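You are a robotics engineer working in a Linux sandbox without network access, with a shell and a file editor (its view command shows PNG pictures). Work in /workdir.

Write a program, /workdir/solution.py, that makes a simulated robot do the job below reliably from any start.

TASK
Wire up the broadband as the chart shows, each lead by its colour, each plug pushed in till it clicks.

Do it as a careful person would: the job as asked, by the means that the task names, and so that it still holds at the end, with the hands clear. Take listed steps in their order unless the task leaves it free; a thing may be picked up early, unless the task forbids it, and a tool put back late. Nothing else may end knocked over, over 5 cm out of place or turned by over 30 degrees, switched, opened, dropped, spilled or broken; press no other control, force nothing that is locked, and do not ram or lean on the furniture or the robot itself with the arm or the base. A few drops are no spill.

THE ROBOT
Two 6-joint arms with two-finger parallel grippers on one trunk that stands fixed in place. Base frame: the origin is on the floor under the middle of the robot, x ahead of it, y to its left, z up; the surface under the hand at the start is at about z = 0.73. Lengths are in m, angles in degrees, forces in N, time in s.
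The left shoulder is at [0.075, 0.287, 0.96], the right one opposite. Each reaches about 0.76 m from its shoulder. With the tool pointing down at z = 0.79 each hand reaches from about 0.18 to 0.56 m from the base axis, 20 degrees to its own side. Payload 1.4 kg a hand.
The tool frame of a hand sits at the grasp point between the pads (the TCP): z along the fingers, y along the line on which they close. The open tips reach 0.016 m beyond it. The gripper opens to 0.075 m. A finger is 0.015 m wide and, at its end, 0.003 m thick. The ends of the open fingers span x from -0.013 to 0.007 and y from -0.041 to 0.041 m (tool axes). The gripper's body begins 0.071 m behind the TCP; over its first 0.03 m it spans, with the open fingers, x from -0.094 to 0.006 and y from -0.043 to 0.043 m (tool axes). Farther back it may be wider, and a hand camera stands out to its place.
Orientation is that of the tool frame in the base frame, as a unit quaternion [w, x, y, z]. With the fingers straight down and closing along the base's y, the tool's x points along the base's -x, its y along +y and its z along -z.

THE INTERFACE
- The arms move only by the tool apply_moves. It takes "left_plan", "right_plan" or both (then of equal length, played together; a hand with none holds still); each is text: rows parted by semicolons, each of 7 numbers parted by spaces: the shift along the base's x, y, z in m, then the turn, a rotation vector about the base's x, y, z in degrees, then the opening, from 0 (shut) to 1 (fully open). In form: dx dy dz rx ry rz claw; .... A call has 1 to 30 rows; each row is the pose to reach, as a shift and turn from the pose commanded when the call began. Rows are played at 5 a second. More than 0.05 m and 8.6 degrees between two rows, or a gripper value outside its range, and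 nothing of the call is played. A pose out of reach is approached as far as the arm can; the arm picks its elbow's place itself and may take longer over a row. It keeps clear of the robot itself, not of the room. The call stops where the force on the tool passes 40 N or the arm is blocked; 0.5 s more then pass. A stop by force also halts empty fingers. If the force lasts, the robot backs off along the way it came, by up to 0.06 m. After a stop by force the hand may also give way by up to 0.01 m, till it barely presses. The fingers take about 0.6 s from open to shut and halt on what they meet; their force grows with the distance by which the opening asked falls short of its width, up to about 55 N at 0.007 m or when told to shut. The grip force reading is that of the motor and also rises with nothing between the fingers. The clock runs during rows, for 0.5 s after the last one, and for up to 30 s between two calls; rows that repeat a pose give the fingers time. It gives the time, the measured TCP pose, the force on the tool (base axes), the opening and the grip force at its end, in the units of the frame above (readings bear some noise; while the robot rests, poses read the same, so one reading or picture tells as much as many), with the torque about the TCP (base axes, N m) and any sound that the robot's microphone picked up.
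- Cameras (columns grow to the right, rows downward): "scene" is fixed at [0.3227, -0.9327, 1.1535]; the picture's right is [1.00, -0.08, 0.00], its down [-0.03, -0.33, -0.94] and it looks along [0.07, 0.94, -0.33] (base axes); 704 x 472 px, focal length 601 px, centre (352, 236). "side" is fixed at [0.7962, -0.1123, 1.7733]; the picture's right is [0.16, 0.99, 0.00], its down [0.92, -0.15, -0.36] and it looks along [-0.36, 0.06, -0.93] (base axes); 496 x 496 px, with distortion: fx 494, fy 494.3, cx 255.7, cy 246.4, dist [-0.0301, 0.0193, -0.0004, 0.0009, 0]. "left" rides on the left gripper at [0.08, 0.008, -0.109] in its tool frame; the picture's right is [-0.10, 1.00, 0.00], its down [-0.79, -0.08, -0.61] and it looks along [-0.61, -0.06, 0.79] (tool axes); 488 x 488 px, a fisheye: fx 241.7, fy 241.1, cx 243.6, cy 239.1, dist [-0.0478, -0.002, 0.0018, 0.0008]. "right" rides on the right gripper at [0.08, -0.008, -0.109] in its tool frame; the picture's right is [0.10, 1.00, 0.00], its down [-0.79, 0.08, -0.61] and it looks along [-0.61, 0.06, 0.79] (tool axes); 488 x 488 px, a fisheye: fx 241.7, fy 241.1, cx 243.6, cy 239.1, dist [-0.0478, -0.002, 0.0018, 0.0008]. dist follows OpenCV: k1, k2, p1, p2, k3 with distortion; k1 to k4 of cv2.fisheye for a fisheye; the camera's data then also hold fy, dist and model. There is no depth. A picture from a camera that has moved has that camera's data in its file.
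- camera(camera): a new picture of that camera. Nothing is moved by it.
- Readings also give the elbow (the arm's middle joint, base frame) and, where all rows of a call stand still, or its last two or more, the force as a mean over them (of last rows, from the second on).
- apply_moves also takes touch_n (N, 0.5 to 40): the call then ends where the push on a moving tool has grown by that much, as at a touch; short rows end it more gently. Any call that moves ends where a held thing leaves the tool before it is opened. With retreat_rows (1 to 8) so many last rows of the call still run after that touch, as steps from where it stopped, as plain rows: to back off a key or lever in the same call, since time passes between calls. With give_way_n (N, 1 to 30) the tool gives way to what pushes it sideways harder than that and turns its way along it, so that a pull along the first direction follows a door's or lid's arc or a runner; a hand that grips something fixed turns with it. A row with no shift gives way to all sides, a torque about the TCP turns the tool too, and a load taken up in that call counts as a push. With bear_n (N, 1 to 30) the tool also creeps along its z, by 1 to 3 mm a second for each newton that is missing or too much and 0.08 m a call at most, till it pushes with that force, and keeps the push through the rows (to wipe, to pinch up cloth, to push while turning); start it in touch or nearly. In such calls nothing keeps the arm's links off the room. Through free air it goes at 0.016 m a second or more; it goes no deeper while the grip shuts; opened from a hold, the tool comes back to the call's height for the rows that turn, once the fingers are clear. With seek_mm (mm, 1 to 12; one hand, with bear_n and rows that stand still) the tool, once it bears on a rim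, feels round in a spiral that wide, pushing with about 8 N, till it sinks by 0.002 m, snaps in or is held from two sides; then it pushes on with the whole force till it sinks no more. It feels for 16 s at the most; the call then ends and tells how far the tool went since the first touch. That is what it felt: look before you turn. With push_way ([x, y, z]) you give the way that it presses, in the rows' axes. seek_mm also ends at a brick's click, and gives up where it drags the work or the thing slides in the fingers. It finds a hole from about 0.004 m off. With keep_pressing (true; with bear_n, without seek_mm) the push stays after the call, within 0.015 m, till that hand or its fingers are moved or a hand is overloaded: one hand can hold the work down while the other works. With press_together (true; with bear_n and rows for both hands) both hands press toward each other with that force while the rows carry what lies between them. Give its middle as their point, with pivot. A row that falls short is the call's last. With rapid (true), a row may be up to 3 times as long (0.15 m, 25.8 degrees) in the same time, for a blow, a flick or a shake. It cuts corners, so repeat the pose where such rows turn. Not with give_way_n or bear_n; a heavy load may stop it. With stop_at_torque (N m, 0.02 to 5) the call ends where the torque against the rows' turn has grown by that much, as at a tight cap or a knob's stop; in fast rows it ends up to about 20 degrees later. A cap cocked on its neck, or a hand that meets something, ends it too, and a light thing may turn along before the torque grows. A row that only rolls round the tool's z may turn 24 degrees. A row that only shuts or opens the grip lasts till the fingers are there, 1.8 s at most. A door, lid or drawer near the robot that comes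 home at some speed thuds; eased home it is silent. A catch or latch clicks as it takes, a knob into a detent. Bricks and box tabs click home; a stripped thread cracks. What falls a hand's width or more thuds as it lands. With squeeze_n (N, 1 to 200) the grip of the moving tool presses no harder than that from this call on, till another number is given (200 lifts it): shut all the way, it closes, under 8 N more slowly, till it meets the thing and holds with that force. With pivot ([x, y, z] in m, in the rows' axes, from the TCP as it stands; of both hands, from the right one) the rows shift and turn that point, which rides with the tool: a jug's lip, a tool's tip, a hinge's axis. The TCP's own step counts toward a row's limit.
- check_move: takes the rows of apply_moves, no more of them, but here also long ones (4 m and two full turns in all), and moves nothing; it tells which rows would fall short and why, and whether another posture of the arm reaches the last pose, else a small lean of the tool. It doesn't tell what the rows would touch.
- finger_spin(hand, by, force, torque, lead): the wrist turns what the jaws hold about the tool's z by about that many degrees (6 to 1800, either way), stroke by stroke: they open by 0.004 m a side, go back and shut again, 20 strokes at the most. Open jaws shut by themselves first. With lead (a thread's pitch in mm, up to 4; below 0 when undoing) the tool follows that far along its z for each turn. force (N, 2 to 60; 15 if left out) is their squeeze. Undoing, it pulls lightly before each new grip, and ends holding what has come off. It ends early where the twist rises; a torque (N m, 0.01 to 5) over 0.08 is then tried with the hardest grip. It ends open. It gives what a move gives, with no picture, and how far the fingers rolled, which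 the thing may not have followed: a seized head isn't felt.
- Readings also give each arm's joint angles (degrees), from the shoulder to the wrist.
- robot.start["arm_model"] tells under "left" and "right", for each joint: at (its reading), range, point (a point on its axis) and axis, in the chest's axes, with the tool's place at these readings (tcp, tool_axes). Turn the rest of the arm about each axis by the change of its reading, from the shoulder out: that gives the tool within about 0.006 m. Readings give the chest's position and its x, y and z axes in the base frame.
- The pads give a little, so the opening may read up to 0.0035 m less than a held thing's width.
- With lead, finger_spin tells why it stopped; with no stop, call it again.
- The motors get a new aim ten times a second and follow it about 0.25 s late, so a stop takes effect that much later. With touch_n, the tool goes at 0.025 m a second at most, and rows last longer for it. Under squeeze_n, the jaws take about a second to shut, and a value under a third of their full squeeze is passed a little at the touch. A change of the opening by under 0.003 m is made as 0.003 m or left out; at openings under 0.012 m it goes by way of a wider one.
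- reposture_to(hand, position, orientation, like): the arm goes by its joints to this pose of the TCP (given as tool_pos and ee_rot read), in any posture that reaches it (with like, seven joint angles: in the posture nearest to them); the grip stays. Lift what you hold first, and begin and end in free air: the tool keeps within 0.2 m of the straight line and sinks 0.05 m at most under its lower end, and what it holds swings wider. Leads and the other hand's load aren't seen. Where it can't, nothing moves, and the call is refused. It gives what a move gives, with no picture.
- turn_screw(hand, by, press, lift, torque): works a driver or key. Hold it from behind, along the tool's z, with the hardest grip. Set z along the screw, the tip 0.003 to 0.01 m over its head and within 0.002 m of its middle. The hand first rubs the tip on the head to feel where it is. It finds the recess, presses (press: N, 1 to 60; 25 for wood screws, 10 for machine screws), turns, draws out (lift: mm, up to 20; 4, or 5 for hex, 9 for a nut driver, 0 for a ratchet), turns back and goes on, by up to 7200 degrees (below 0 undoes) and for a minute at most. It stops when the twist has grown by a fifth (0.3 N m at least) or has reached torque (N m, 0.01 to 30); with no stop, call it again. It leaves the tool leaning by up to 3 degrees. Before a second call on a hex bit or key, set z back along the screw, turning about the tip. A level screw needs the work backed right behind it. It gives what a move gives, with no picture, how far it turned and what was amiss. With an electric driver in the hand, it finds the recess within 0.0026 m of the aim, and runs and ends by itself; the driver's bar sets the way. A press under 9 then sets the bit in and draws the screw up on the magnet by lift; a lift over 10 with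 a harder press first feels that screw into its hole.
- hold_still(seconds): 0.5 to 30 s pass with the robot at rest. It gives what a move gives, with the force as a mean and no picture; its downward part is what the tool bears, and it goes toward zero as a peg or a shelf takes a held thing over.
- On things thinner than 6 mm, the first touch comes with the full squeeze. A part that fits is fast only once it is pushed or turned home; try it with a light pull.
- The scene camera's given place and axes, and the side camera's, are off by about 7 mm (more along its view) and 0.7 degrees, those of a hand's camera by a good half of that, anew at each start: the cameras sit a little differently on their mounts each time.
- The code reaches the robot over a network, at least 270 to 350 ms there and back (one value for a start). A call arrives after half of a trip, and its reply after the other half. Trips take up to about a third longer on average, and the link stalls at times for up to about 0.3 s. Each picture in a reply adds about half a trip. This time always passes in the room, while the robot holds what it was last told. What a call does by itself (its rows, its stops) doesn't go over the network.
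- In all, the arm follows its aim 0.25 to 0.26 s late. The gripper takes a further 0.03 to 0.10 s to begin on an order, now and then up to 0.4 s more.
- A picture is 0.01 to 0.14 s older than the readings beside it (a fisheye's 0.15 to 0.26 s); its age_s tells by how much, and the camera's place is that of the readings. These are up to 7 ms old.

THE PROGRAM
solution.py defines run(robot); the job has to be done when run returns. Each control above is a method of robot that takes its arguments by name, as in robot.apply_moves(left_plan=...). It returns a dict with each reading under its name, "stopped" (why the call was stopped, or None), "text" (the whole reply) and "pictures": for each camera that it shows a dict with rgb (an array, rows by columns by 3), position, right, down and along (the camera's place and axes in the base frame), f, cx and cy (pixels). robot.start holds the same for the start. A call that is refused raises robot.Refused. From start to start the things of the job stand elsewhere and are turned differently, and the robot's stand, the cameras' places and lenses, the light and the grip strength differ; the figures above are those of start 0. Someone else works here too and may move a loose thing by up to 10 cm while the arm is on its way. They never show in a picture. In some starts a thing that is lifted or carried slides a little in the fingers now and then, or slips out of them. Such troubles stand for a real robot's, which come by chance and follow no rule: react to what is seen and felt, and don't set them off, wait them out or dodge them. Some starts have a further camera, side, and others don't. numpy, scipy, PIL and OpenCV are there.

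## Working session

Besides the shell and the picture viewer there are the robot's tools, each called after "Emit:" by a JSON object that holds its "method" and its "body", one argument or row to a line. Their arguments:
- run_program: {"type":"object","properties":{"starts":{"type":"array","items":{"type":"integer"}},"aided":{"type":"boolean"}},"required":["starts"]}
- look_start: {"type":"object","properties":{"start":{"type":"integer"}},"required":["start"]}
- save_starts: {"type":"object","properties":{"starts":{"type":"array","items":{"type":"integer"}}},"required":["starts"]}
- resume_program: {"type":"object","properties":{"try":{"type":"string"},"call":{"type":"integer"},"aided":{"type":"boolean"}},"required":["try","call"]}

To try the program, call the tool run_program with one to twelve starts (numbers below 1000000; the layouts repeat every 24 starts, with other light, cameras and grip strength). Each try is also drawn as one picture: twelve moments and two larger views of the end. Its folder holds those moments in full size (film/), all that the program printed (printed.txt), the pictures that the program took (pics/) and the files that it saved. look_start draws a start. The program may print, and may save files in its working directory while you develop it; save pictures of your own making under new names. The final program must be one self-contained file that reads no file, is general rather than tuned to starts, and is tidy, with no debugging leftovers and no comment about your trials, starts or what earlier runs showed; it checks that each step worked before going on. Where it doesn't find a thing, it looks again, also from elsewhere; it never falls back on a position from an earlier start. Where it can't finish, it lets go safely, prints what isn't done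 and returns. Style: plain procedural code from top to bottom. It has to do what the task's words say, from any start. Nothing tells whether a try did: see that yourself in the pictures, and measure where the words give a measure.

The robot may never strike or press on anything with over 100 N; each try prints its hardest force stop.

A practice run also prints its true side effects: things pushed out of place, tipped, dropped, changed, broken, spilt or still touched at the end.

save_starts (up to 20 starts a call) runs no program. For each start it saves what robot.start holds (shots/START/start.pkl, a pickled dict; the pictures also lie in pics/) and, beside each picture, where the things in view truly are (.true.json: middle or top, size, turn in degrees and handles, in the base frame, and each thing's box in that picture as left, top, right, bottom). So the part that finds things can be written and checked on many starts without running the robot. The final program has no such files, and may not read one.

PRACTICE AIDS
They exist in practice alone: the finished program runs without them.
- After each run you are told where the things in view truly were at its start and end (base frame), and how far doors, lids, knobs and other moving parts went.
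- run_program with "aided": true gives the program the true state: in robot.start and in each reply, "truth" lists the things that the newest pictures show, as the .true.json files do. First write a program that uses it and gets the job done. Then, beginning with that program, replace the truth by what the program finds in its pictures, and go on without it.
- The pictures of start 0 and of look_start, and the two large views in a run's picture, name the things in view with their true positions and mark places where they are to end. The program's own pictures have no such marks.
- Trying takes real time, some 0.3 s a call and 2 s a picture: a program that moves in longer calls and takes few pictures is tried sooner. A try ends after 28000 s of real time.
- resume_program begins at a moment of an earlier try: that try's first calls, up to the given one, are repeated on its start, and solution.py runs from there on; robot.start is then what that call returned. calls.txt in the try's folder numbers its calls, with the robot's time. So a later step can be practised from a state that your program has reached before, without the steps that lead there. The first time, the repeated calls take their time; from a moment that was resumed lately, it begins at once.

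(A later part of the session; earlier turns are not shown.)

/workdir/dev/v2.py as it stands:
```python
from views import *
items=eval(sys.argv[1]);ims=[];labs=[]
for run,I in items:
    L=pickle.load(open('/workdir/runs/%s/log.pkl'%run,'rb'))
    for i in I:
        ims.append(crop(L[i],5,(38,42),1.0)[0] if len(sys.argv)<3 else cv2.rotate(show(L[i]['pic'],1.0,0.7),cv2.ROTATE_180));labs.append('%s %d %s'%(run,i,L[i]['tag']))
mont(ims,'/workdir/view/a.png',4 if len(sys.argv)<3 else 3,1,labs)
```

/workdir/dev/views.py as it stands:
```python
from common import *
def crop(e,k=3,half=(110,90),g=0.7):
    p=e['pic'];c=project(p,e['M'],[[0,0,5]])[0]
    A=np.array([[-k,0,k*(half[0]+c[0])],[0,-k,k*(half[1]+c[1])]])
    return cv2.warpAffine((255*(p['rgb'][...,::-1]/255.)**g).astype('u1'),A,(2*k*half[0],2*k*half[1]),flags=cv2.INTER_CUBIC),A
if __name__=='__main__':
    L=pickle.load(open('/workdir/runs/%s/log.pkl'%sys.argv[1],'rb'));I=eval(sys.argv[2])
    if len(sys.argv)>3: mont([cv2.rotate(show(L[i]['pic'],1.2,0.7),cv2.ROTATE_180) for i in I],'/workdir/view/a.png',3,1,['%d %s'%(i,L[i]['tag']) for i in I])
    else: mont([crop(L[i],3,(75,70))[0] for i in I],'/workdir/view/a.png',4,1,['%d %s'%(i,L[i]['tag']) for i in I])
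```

```bash
cd /workdir && dev/rep.sh 018 | cut -c1-420
```

```text
== 018_start0 [462 747s] END
[32 46s] survey
@181 whi/BAC #54r [ -96 -131 ] 36 S g1.9/p0 -> shifted
@269 blu/ROU #79r [-164 209 ] 90 S g14.3/p14 -> shifted
@285 blu/ROU #82l [-36 96 ] -116 ERR[ -0.88 -21.66  94.72] -> lost
[298 468s] survey
@298 blu/ROU #87r [-106 142 ] 58 S g14.3/p28 -> shifted
@311 blu/ROU #90l [-39 117 ] 40 S g1.9/p14 -> shifted
@326 blu/ROU #93l [-107 126 ] 58 g14.3/p36 W STOP(press) P-[15.2 -3.9 2.2] 22 went [ 2.4 7.9 -2.9] n (-4.1 5.0 -2.3) tilt 3 STOP(press) P-[0 0 0] 28 went [2.3 2. 2.5] STOP(press) P-[16.6 -4.1 1.1] 22 went [ 5. 7.2 -2.5] n (-6.1 5.4 -2.4) tilt 1 STOP(press) P-[0 0 0] 28 went [1.9 2.1 1.6] STOP(press) P-[16.2 -2.6 2.3] 22 went [ 3.2 9.3 -3. ] n (-6.1 4.4 -6.3) tilt 3 STOP(press) P-[0 0 0] 28 went [3.3 2. 1.3] -> no cli
@396 blu/ROU #111l [-97 138 ] 52 S g1.9/p14 -> shifted
@409 blu/ROU #114r [-174 85 ] 86 g14.3/p36 P-[14.1 0.3 -0.8] 22 went [11.7 0.8 -0. ] n (-3.1 -1.0 0.1) tilt 2 P+ -> home
plain: 9
== 018_start10 [489 1060s] END
[32 49s] survey
@84 bla/BAC #25r [-218 -291 ] -4 S g11.2/p14 -> shifted
@119 whi/BAC #34r [-142 -79 ] 4 S g2.2/p0 off[0.72, 0.01, 4.36] -> shifted
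    [181 299s] HOME? #49 POWER [ 9. nan] true-est nose [-1.04  0.72 -0.26
    [191 318s] HOME? #50 POWER [ 9. nan] true-est nose [-1.03  0.56  0.
@154 bla/FIB #44r [ -93 -254 ] 5 g11.2/p51 P-[14.9 0.2 0.2] 22 went [18.6 5.5 10. ] n (-5.4 -0.7 -0.6) tilt 4 P+ g11.2/p52 off[-1.42, 5.74, -2.14] P-[0. 0. 0.] 22 went [ 0.5 0.3 -0.3] g11.2/p52 off[-2.55, 6.19, -1.36] STOP(press) P-[0. 0. 0.] 28 went [1.4 1.5 0.2] -> home
@227 blu/ROU #59l [-76 215 ] 52 S g14.4/p14 -> shifted
@240 blu/ROU #61l [-53 169 ] 35 S g14.1/p28 -> shifted
@251 blu/ROU #63l [-35 157 ] 27 S g14.4/p28 -> shifted
@262 blu/ROU #65l [-33 147 ] 26 g14.1/p36 off[3.09, 0.44, 4.77] W HELD#67 s6.6 fit[-0.0, -0.4, 1.0] true[0.3, -2.2, 2.0] P-[14.9 -0.1 0.8] 22 went [ 3.1 1.1 -4.1] n (-4.1 1.0 -1.9) tilt 2 STOP(press) P-[0 0 0] 28 went [ 0.1 0.9 -1.5] P-[15.4 0.9 0.5] 22 went [12.3 0.2 2. ] n (-4.1 0.0 -1.4) tilt 1 STOP(press) P+ -> home
@301 yel/ROU #76l [-96 75 ] 72 S g2.9/p14 -> shifted
@338 yel/ROU #86l [-134 25 ] 85 S g14.1/p0 -> shifted
@349 yel/ROU #88l [-107 45 ] 73 S g5.1/p14 -> shifted
@385 red/TEL #97l [-94 395 ] 10 ERR[  44.6  -207.31   39.94] -> lost
[396 670s] survey
@396 red/TEL #102l [-20 171 ] 63 S g0.0/p28 off[5.07, -0.52, 4.76] -> not gripped
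@407 red/TEL #104l [-23 172 ] 64 g0.0/p36 off[18.91, 4.77, 29.56] -> not gripped
@418 red/TEL #106l [-22 173 ] 64 S STOP(set_astride) g0.0/p14 off[-0.44, 0.91, 47.1] -> not gripped
@429 red/TEL #108l [-23 172 ] 65 g0.0/p36 off[10.66, 11.61, 14.86] -> not gripped
@439 red/TEL #110l [-23 172 ] 63 ERR[ 0.38  4.06 -0.5 ] g0.0/p36 off[9.37, 10.68, 14.45] -> not gripped
@450 red/TEL #112l [-23 172 ] 65 S g0.0/p14 off[3.39, -1.33, 4.67] -> not gripped
@461 red/TEL #114l [-21 171 ] 65 S g0.0/p0 off[1.34, -8.81, 25.47] -> not gripped
@472 red/TEL #116l [-22 173 ] -121 ERR[-1.8   3.49 -0.5 ] S -> out of reach
@475 red/TEL #117l [-22 173 ] -120 S -> out of reach
@477 red/TEL #118l [-22 173 ] -121 ERR[-1.9   3.43 -0.5 ] S -> out of reach
@479 red/TEL #119l [-23 173 ] -121 ERR[-1.99  3.62 -0.5 ] S -> out of reach
@481 red/TEL #120l [-22 173 ] -121 ERR[-1.54  3.45 -0.5 ] S -> out of reach
@483 red/TEL #121l [-22 173 ] -120 S -> out of reach
@485 red/TEL #122l [-22 173 ] -120 S -> out of reach
plain: 7
== 018_start19 [376 604s] END
[32 47s] survey
@57 red/TEL #19l [-112 281 ] 10 STOP(set_astride) g14.0/p36 P-[13.6 1.3 -0.7] 22 went [10.9 1.7 -0.3] n (-4.1 -1.0 0.0) tilt 0 STOP(press) P+ -> home
@135 blu/ROU #40l [-195 106 ] 23 S g14.0/p0 -> shifted
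@225 whi/DRI #62r [ -52 -201 ] -3 g11.7/p36 P-[10.6 1.9 1. ] 22 went [ 6. -0.6 -0.4] n (-6.8 -2.2 -1.0) tilt 0 STOP(press) P-[0 0 0] 28 went [0.4 0.7 3.5] P+ -> home
@261 whi/BAC #73r [ -46 -105 ] -3 S g14.7/p28 -> shifted
    [296 475s] HOME? #81 USB [-1.   2.8] true-est nose [-0.25  0.   -0.41
@296 blu/DRI #83l [-92 10 ] 22 S g13.8/p14 -> shifted
@313 blu/DRI #85r [-80 20 ] 18 g14.0/p36 P-[15.5 -0.4 0.9] 22 went [13.7 -0.6 1.2] n (-5.1 0.2 -0.9) tilt 2 STOP(press) P-[0 0 0] 28 went [ 1.4 -0.1 0.5] P-[-15.7 0. 0. ] -16 went [-11.1 -0.3 0.9] P+ -> home
plain: 7
== 018_start2 [368 621s] END
[32 49s] survey
@108 whi/BAC #33r [-69 -89 ] 12 S g2.5/p14 -> shifted
@119 whi/BAC #35r [-123 -81 ] 24 STOP(set_astride) g15.0/p36 P+ -> home
@167 blu/ROU #49r [-66 156 ] 61 g14.1/p36 P-[13.7 2.6 0.1] 22 went [ 3.9 2.5 -1.2] n (-3.0 -3.0 0.0) tilt 0 STOP(press) P+ -> home
@219 red/TEL #63l [-158 386 ] 50 g14.1/p36 P-[18.6 0.4 -0.1] 22 went [15.1 -0.4 1.4] n (-7.0 0.0 0.0) tilt 0 STOP(press) P-[0 0 0] 28 went [0.5 1.3 0.4] P-[-13. 0. 0.] -16 went [-11.2 0.6 -2.4] HELD#68 s7.7 fit[1.6, 9.2, -19.0] true[-0.4, 9.4, -18.0] -> no click
@248 yel/ROU #69l [-142 56 ] 18 S g14.1/p14 -> shifted
plain: 8
== 018_start3 [433 670s] END
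[32 46s] survey
@32 bla/BAC #12r [-143 -253 ] 8 STOP(set_astride) g11.0/p36 P-[13.3 0.5 2.1] 22 went [10.7 0.6 2.8] n (-6.3 -1.0 -2.0) tilt 0 STOP(press) P+ -> home
@234 yel/ROU #69l [-61 85 ] 41 S g2.2/p0 off[1.35, -12.15, 15.73] -> shifted
    [306 482s] HOME? #88 LAN [3.5 1.9] true-est nose [-44.61  76.54 -39
[312 492s] NOT HOME ('ROUTER', 'LAN')
[335 522s] survey
@335 blu/ROU #99l [-54 147 ] 39 S g5.2/p14 off[5.69, -5.39, 3.33] -> shifted
@346 blu/ROU #101l [-51 97 ] 25 ERR[18.39 38.5   0.06] -> lost
[357 556s] survey
@357 blu/ROU #106l [-49 137 ] 31 S g14.0/p14 off[2.09, -3.95, 8.91] -> shifted
@369 blu/ROU #108l [-49 67 ] 25 ERR[25.4  71.47  0.06] -> lost
[381 592s] survey
plain: 10
== 018_start5 [330 540s] END
[32 49s] survey
@81 yel/ROU #26l [-143 41 ] -24 S g14.0/p14 -> shifted
@92 whi/DRI #28r [-122 -185 ] 13 g12.1/p36 P-[ 9.5 -1.6 0.4] 22 went [ 8.3 -1.5 1.1] n (-5.8 1.2 -1.0) tilt 0 STOP(press) P+ -> home
@120 bla/BAC #35r [-204 -338 ] -27 STOP(set_astride) g11.2/p36 P+ -> home
@249 blu/ROU #72l [-155 92 ] 59 g14.0/p36 HELD#74 s6.8 fit[1.0, 0.2, 0.0] true[0.5, -2.4, 0.0] P-[15.5 1.3 1.3] 22 went [4.1 2. 0.3] n (-3.0 0.0 -1.0) tilt 0 STOP(press) P+ -> home
plain: 7
```

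```bash
cd /workdir && grep -E "ORDER" runs/018_start10/log.txt | head -1; grep -E "RESULT" runs/018_start10/log.txt | grep home | sed -E 's/.*RESULT //; s/ home//' | tr '\n' ' '; cd dev; python v2.py "[('018_start10',[52,59,61,63,65,76,78,86,88,90,96,97])]" full
```

```text
[32 49s] ORDER 7.6 yelR whiL blaR whiR blaL bluR bluL yelL redR redL
yellow ('FIBRE', 'LAN') white ('DRIVE', 'USB') black ('BACKUP', '12 V') white ('BACKUP', 'USB') black ('FIBRE', 'POWER') blue ('DRIVE', 'LAN') blue ('ROUTER', 'LAN') red ('ROUTER', 'PHONE') yellow ('ROUTER', 'WAN') 
```

View /workdir/view/a.png

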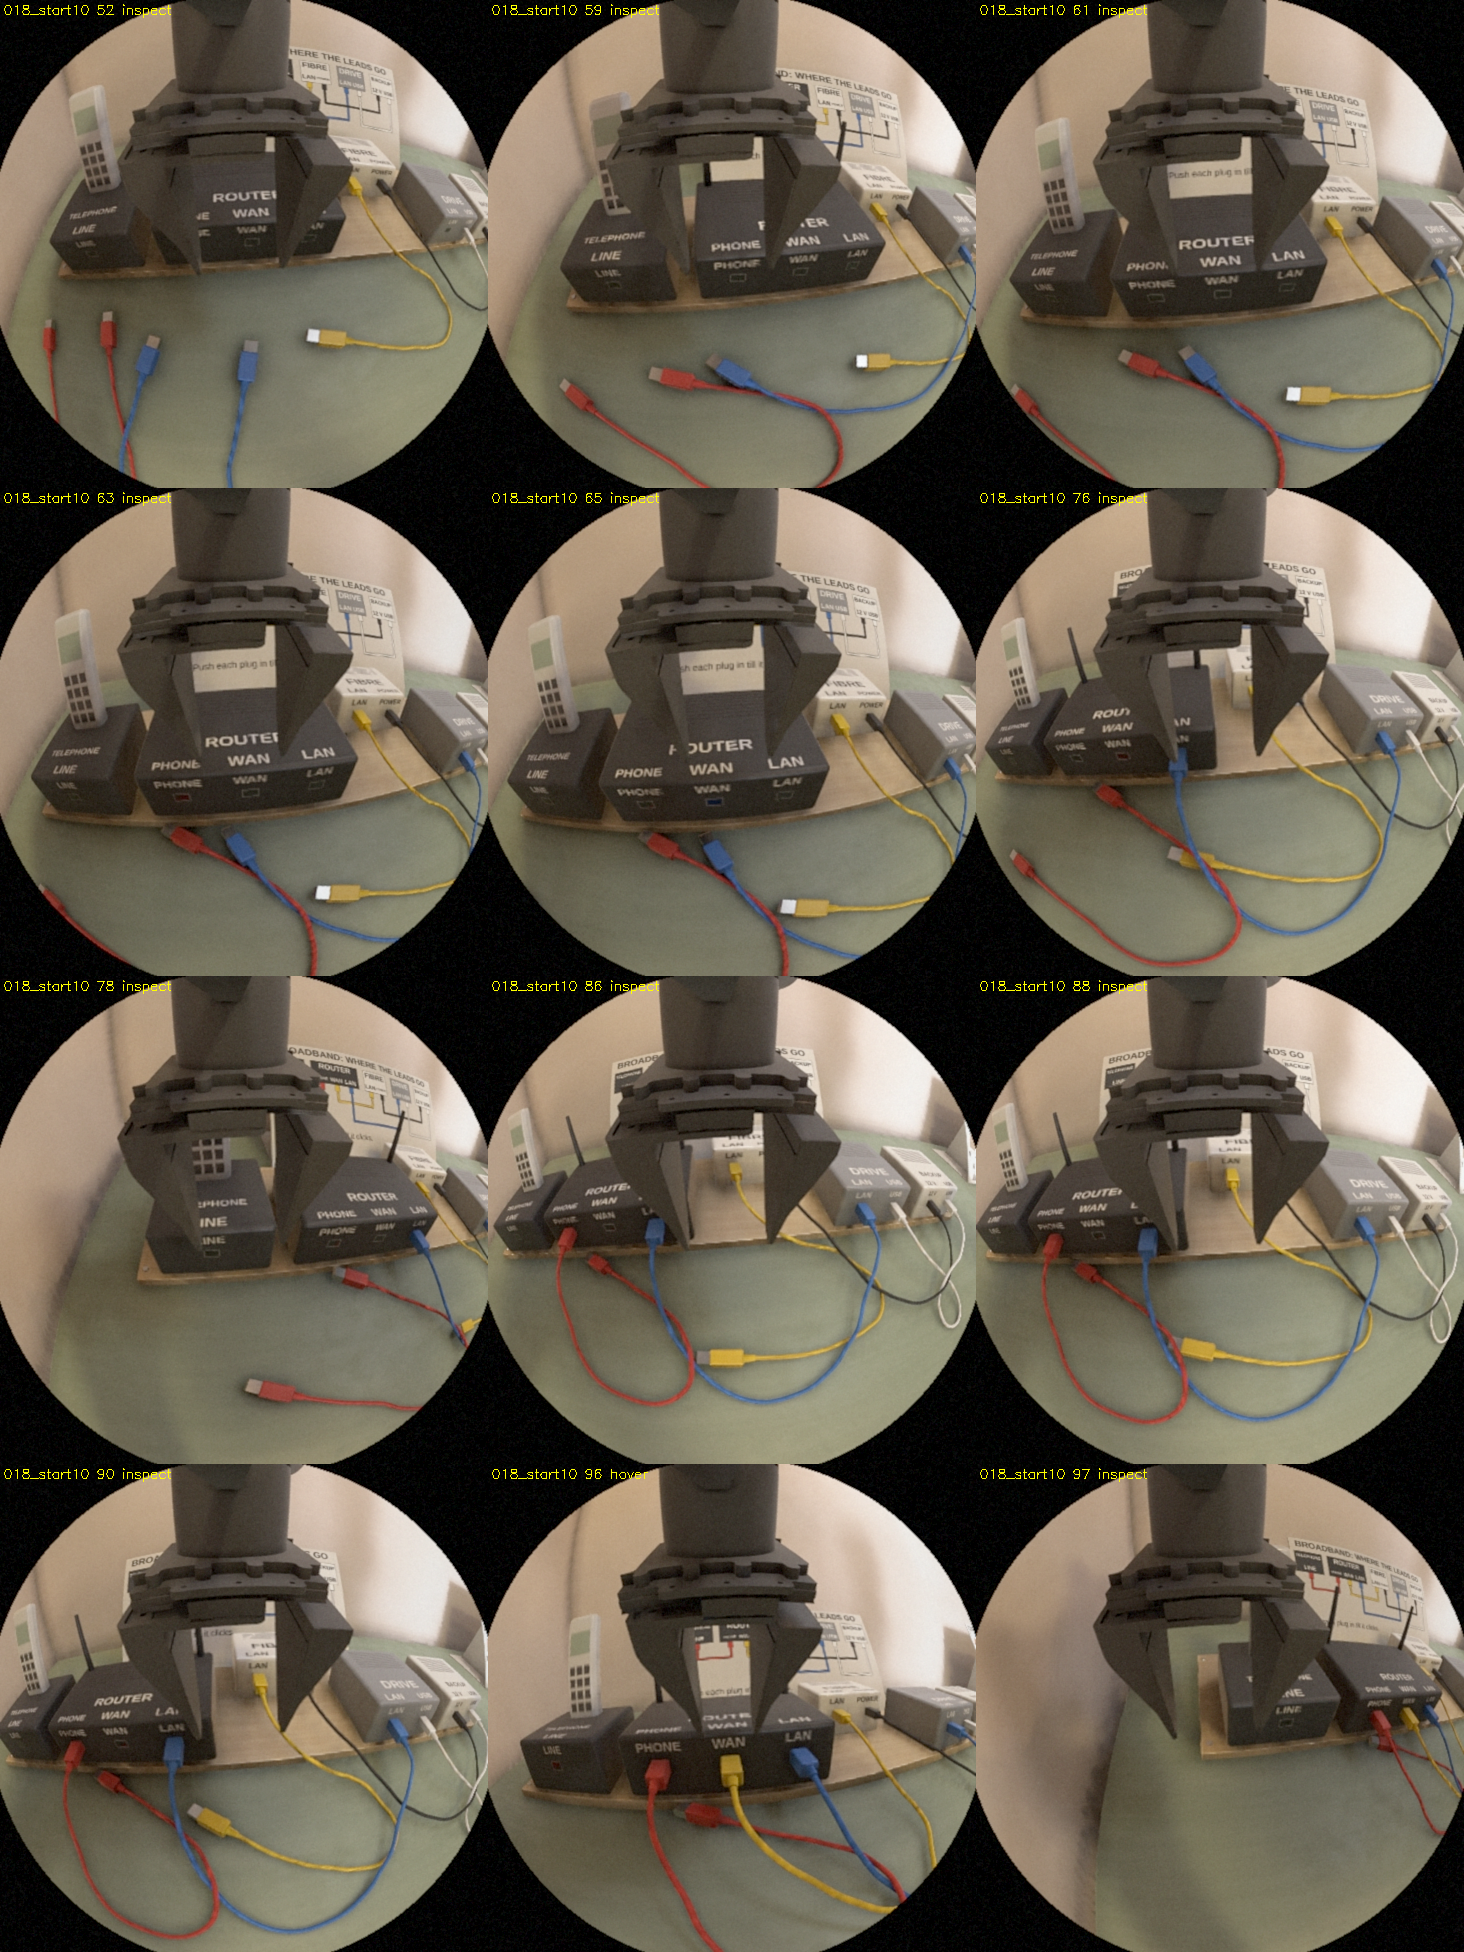

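```bash
cd /workdir && for s in 0 3; do grep -E "RESULT" runs/018_start$s/log.txt | grep home | sed -E "s/.*RESULT //; s/ home//; s/[(),']//g" | tr '\n' ';'; echo; done; cd dev; python v2.py "[('018_start0',[79,81,87,90,93,97,111]),('018_start3',[69,71,74,88,99])]" full
```

```text
red ROUTER PHONE;red TELEPHONE LINE;yellow ROUTER WAN;white DRIVE USB;black BACKUP 12 V;black FIBRE POWER;white BACKUP USB;blue DRIVE LAN;yellow FIBRE LAN;blue ROUTER LAN;
black BACKUP 12 V;white DRIVE USB;white BACKUP USB;black FIBRE POWER;yellow FIBRE LAN;blue DRIVE LAN;blue ROUTER LAN;red ROUTER PHONE;yellow ROUTER WAN;red TELEPHONE LINE;blue ROUTER LAN;
```

View /workdir/view/a.png

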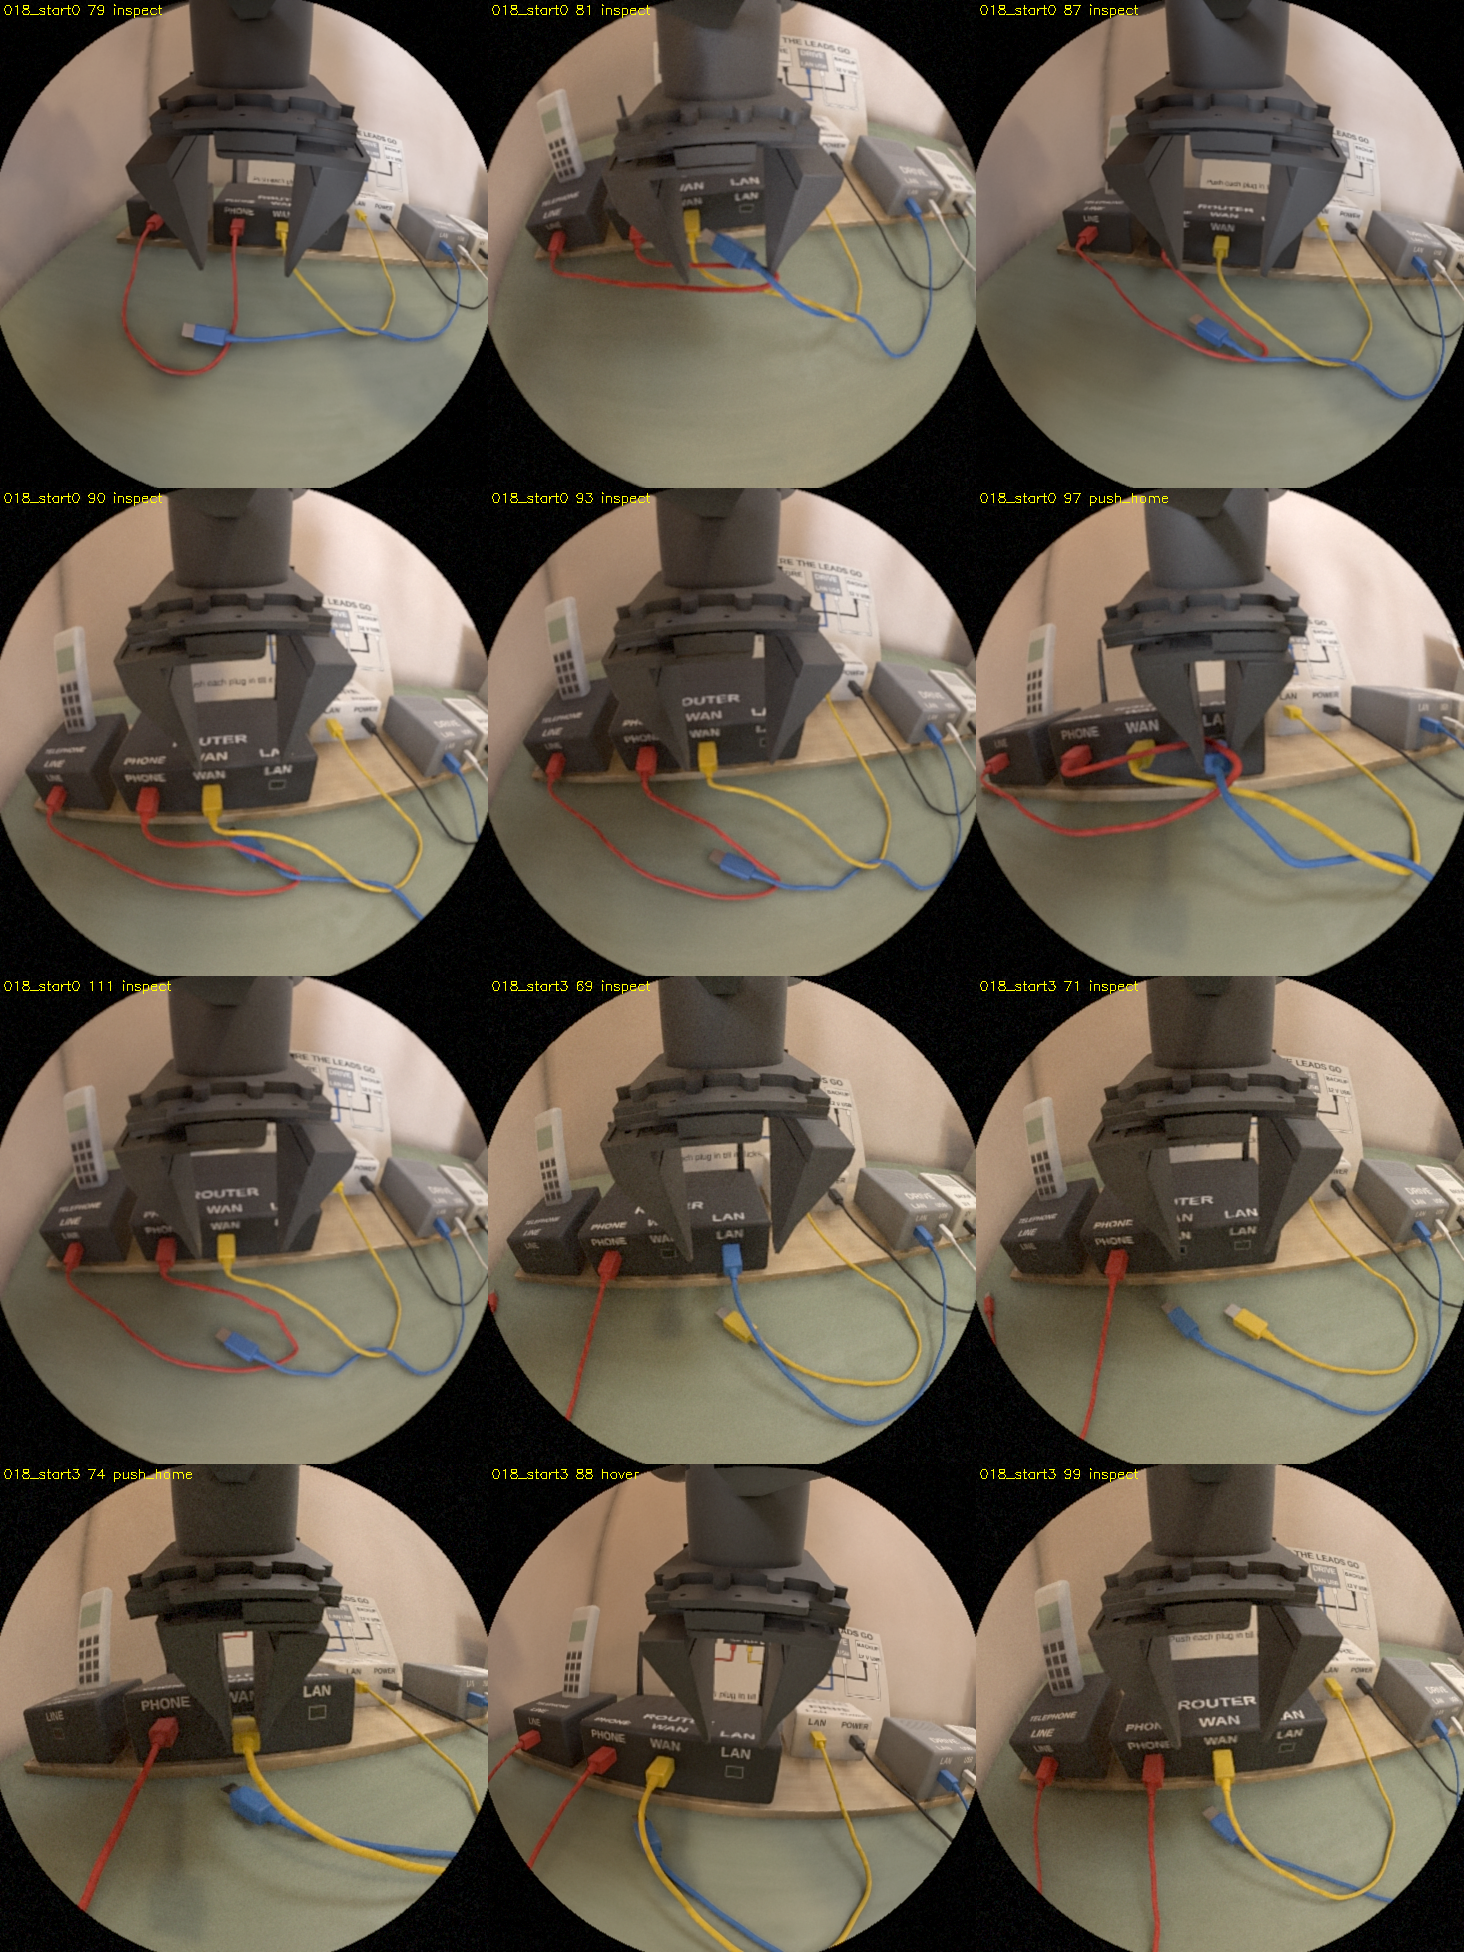

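```bash
cd /workdir && wc -l src/*.py && cat src/00_head.py src/01_const.py src/02_board.py src/10_geom.py
```

```text
   16 src/00_head.py
   31 src/01_const.py
   47 src/02_board.py
   26 src/03_font.py
  119 src/10_geom.py
   70 src/20_hand.py
  176 src/30_board.py
   48 src/40_arm.py
  171 src/50_plugs.py
   72 src/55_held.py
  139 src/60_rig.py
   93 src/70_order.py
  435 src/80_work.py
 1443 total
"""Wires up the broadband: five leads, ten plugs, each pushed home in the socket that the chart gives it.

Lengths are in mm, angles in degrees and poses are 4 x 4 matrices. The arms' readings are some degrees off, so
every picture of a hand camera is matched with a model of the board that carries the devices, and all aiming
is done in the board's frame: x into the sockets, y to the left, z up, the origin on the table.
"""
import collections
import functools
import itertools
from types import SimpleNamespace

import cv2
import numpy as np
from scipy.ndimage import gaussian_filter1d
from scipy.spatial.transform import Rotation

# The hand, in its tool frame. Of each pair the second entry is the finger on the robot's outer side.
SIDE = {'left': 1, 'right': -1}
LENS_RADIUS = 250
FINGER_TIP = 15.1
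FINGER_HEIGHTS = (12, 0, -13, -26, -40, -50, -60)
FINGER_THICKNESS = ((2.63, 4.72, 7.31, 13.0, 18.8, 23.3, 25.2), (3.89, 5.9, 8.39, 13.9, 19.7, 23.7, 23.8))
FINGER_GAP = (0.31, 1.41)
FINGER_FRONT = ((-13.0, 10), (-23.4, -5), (-32.6, -20), (-42.4, -35))
WRIST_X, WRIST_RADIUS = -41.0, 27.8
HAND_BODY = [[x, y, z] for x in (8, -60) for y in (-48, 48) for z in (-62, -95)]
HAND_WRIST = [[-35, y, z] for y in (-30, 30) for z in (-90, -150)]

BOARD_NEAR = (560, -40, 730)
GRID = 0.5
JOINTS = [0, 1, 3, 4, 5, 6]
PLUG_LEVEL = 7
FULL_OPENING = 75
BENT_ELBOW = 28
ROUNDING = 0.4
STIFFNESS = np.array([80, 80, 80, 10, 10, 10])
HAND_BALLS = [[80, 0, -109, 24], [-41, 0, -150, 40], [-41, 0, -230, 50]] + [[x, y, -85, 15] for x in (-8, -45, -80) for y in (-35, 35)]
STAND_FRONT, STAND_TOP, LEFT_BOUND = 205, 90, 500
CRUISE = 100
PLAYS = (16, 9)
PAD_GIVE = 1.0
PITCHES = (36, 39, 42, 33, 45, 30, 48, 51)
TIP_REST = 1.3
LEAST_FIT = {'red': 0.35, 'yellow': 0.35, 'blue': 0.41, 'black': 0.5, 'white': 0.57}
AIMS = (0, 0, 2, -2)
FORCES = (22, 28)
WOOD_TINT = np.array([0.2, 0.15])
# The board and its devices as rounded boxes: x from, x to, y from, y to, z from, z to, edge radius.
BOXES = {
    'board': (-2.2, 197.5, -405, 405, 0, 12, 0),
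    'TELEPHONE': (0, 119, 262.5, 377.5, 12.4, 74, 5.5),
    'ROUTER': (0, 129.3, 49.8, 240.2, 12.4, 74, 5.5),
    'FIBRE': (102, 191.6, -87, 22.2, 12.2, 74, 3.6),
    'DRIVE': (0, 129.3, -232.4, -118.3, 12.2, 74, 4.2),
    'BACKUP': (0, 126.3, -377.2, -263, 12.8, 74, 3.6),
}
DARK_DEVICES = ('TELEPHONE', 'ROUTER', 'DRIVE')
# Sockets by device and label: kind and y. All are at one height.
SOCKETS = {
    ('TELEPHONE', 'LINE'): ('RJ45', 320, 46),
    ('ROUTER', 'PHONE'): ('RJ45', 203, 46),
    ('ROUTER', 'WAN'): ('RJ45', 145, 46),
    ('ROUTER', 'LAN'): ('RJ45', 87, 46),
    ('FIBRE', 'LAN'): ('RJ45', -5.3, 46),
    ('FIBRE', 'POWER'): ('barrel', -59.3, 46),
    ('DRIVE', 'LAN'): ('RJ45', -147.2, 46),
    ('DRIVE', 'USB'): ('USB-C', -203.2, 46),
    ('BACKUP', '12 V'): ('barrel', -292, 46),
    ('BACKUP', 'USB'): ('USB-A', -348, 46),
}
HOLES = {'RJ45': (12.9, 8.9), 'barrel': (6.7, 6.7), 'USB-C': (9.4, 3.4), 'USB-A': (13.3, 5.9)}
# Printed words: device, face, text, y, z on a front or x on a top, and type size.
PRINT = [(d, 'front', t, y+0.2, 63.4, {'LINE':11.45,'LAN':11.45,'POWER':10.9}.get(t,11.1)) for (d, t), (k, y, z) in SOCKETS.items()] + [
    (d, 'top', t, y+0.2, BOXES[d][0] + 11.3, {'PHONE': 11.4, 'POWER': 10.7,'USB':13.5,'12 V':13.6}.get(t, 14.1)) for (d, t), (k, y, z) in SOCKETS.items()] + [
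    ('TELEPHONE', 'top', 'TELEPHONE', 320.2, 35.6, 11.45), ('ROUTER', 'top', 'ROUTER', 145.1, 35.6, 16.85), ('FIBRE', 'top', 'FIBRE', -31.7, 137.6, 20.8),
    ('DRIVE', 'top', 'DRIVE', -175.1, 35.6, 21.05), ('BACKUP', 'top', 'BACKUP', -319.9, 35.6, 16.2)]

# Plugs, in their own frame (x ahead, the origin in the body's front face): the body's width and height,
# then the nose's length, width and height.
PLUGS = {'RJ45': (15, 13, 12, 11.7, 7.7), 'barrel': (12, 12, 9.5, 5.5, 5.5),
         'USB-A': (16, 10, 8, 12.1, 4.7), 'USB-C': (13, 9, 6.5, 8.2, 2.4)}
BODY, BOOT = 27.5, 11
# The chart: each lead's colour and its two sockets.
CHART = {
    'red': (('TELEPHONE', 'LINE'), ('ROUTER', 'PHONE')),
    'yellow': (('ROUTER', 'WAN'), ('FIBRE', 'LAN')),
    'blue': (('ROUTER', 'LAN'), ('DRIVE', 'LAN')),
    'black': (('FIBRE', 'POWER'), ('BACKUP', '12 V')),
    'white': (('DRIVE', 'USB'), ('BACKUP', 'USB')),
}
COLOUR = {socket: colour for colour, ends in CHART.items() for socket in ends}
MATE = {socket: mate for a, b in CHART.values() for socket, mate in ((a, b), (b, a))}
SEAT = 0.8
CORD, CORD_SPAN = 385, 290

# ---------------------------------------------------------------- geometry and pictures

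def pose(position=(0, 0, 0), turn=(0, 0, 0)):
    """Pose from a position and a rotation vector."""
    out = np.eye(4)
    out[:3, :3] = cv2.Rodrigues(np.radians(np.array(turn, float)))[0]
    out[:3, 3] = position
    return out


def turn_of(frame):
    return Rotation.from_matrix(frame[:3, :3]).as_rotvec(degrees=True)


def inverse(frame):
    return np.linalg.inv(frame)


def carry(frame, points):
    return np.asarray(points, float) @ frame[:3, :3].T + frame[:3, 3]


def unit(vectors):
    return vectors / (np.linalg.norm(vectors, axis=-1, keepdims=True) + 1e-12)


def nudged(frame, step, pivot=None):
    """The frame shifted by step[:3] and turned by step[3:] about the pivot (its own origin if none is given)."""
    pivot = frame[:3, 3] if pivot is None else pivot
    return pose(pivot + step[:3], step[3:]) @ pose(-pivot) @ frame


def lens(picture, points):
    """Pixels of points given in a fisheye camera's own frame."""
    x, y, z = points[..., 0], points[..., 1], points[..., 2]
    radius = np.sqrt(x * x + y * y) + 1e-9
    angle = np.minimum(np.arctan2(radius, z), 1.5)
    k, square = [float(v) for v in picture['dist']], angle * angle
    scale = angle * (1 + square * (k[0] + square * (k[1] + square * (k[2] + square * k[3])))) / radius
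    return np.stack([picture['f'] * scale * x + picture['cx'], picture['fy'] * scale * y + picture['cy']], -1)


def project(picture, camera, points):
    return lens(picture, (np.asarray(points, float) - camera[:3, 3]) @ camera[:3, :3])


def rays(picture, pixels):
    """Unit rays, in the camera's own frame, through the pixels."""
    x = (pixels[..., 0] - picture['cx']) / picture['f']
    y = (pixels[..., 1] - picture['cy']) / picture['fy']
    radius = np.hypot(x, y) + 1e-9
    k, angle = picture['dist'], radius
    for _ in range(6):
        square = angle * angle
        angle = radius / (1 + square * (k[0] + square * (k[1] + square * (k[2] + square * k[3]))))
    return np.stack([np.sin(angle) * x / radius, np.sin(angle) * y / radius, np.cos(angle)], -1)


def sample(image, pixels, how=cv2.INTER_LINEAR):
    """Image values at a two-dimensional array of pixels; zero outside the image."""
    return cv2.remap(image, pixels.astype(np.float32), None, how)


def blurred(image, sigma):
    return cv2.GaussianBlur(image, (0, 0), sigma)


def disc(radius):
    return cv2.getStructuringElement(cv2.MORPH_ELLIPSE, (2 * int(round(radius)) + 1,) * 2)


def prepared(picture):
    """The picture with the forms of it that the searches below work on."""
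    rgb = picture['rgb'].astype(np.float32)
    rows, columns = np.indices(rgb.shape[:2])
    inside = np.hypot(columns - picture['cx'], rows - picture['cy']) < LENS_RADIUS
    log = np.log(blurred(rgb, 0.8) + 12)
    tint = np.dstack([log.mean(2), log[..., 0] - log[..., 1], log[..., 1] - log[..., 2]])
    return dict(picture, colour=rgb, grey=rgb.mean(2), tint=tint, inside=inside)


def peak_offset(before, at, after):
    """Where the parabola through three neighbouring values has its top."""
    return np.clip(0.5 * (before - after) / np.minimum(before - 2 * at + after, -1e-9), -1, 1)


def find_edges(picture, camera, points, tangents, reach, image, signed):
    """Looks across each model edge for the strongest step; gives its pixel, the normal and the step's size."""
    pixels = project(picture, camera, points)
    along = unit(project(picture, camera, points + 0.1 * tangents) - pixels)
    normals = np.stack([along[:, 1], -along[:, 0]], 1)
    offsets = np.arange(-reach - 1, reach + 1.01, 0.25)
    lines = pixels[:, None] + normals[:, None] * offsets[:, None]
    profile = sum(sample(image, lines + side * along[:, None], cv2.INTER_CUBIC) for side in (-1, 0, 1)) / 3
    profile = profile.reshape(len(points), len(offsets), -1)
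    level = np.sqrt(np.abs(profile[:, 8:] + profile[:, :-8]).mean(2) + 10)
    change = profile[:, 8:] - profile[:, :-8]
    if signed:
        step = change.mean(2) / level
    else:
        step = np.sqrt(change.mean(2) ** 2 + 6 * change.var(2)) / level
    best, index = step.argmax(1), np.arange(len(points))
    inner = np.clip(best, 1, step.shape[1] - 2)
    offset = offsets[4:-4][inner] + 0.25 * peak_offset(*(step[index, inner + k] for k in (-1, 0, 1)))
    return pixels + normals * offset[:, None], normals, np.where(best == inner, step[index, inner], 0)


def solve(residuals, start, spread, softness, rounds=6):
    """Robust least squares, with a prior of the given spread about zero; also gives the covariance."""
    values, prior = np.array(start, float), np.diag(1 / np.square(np.array(spread, float)))
    for _ in range(rounds):
        errors = residuals(values)
        slopes = np.array([residuals(values + 0.01 * e) - errors for e in np.eye(len(values))]).T / 0.01
        weighted = slopes.T / (1 + (errors / softness) ** 2)
        information = weighted @ slopes + prior
        values = values - np.linalg.solve(information, weighted @ errors + prior @ values)
    return values, np.linalg.inv(information)
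```

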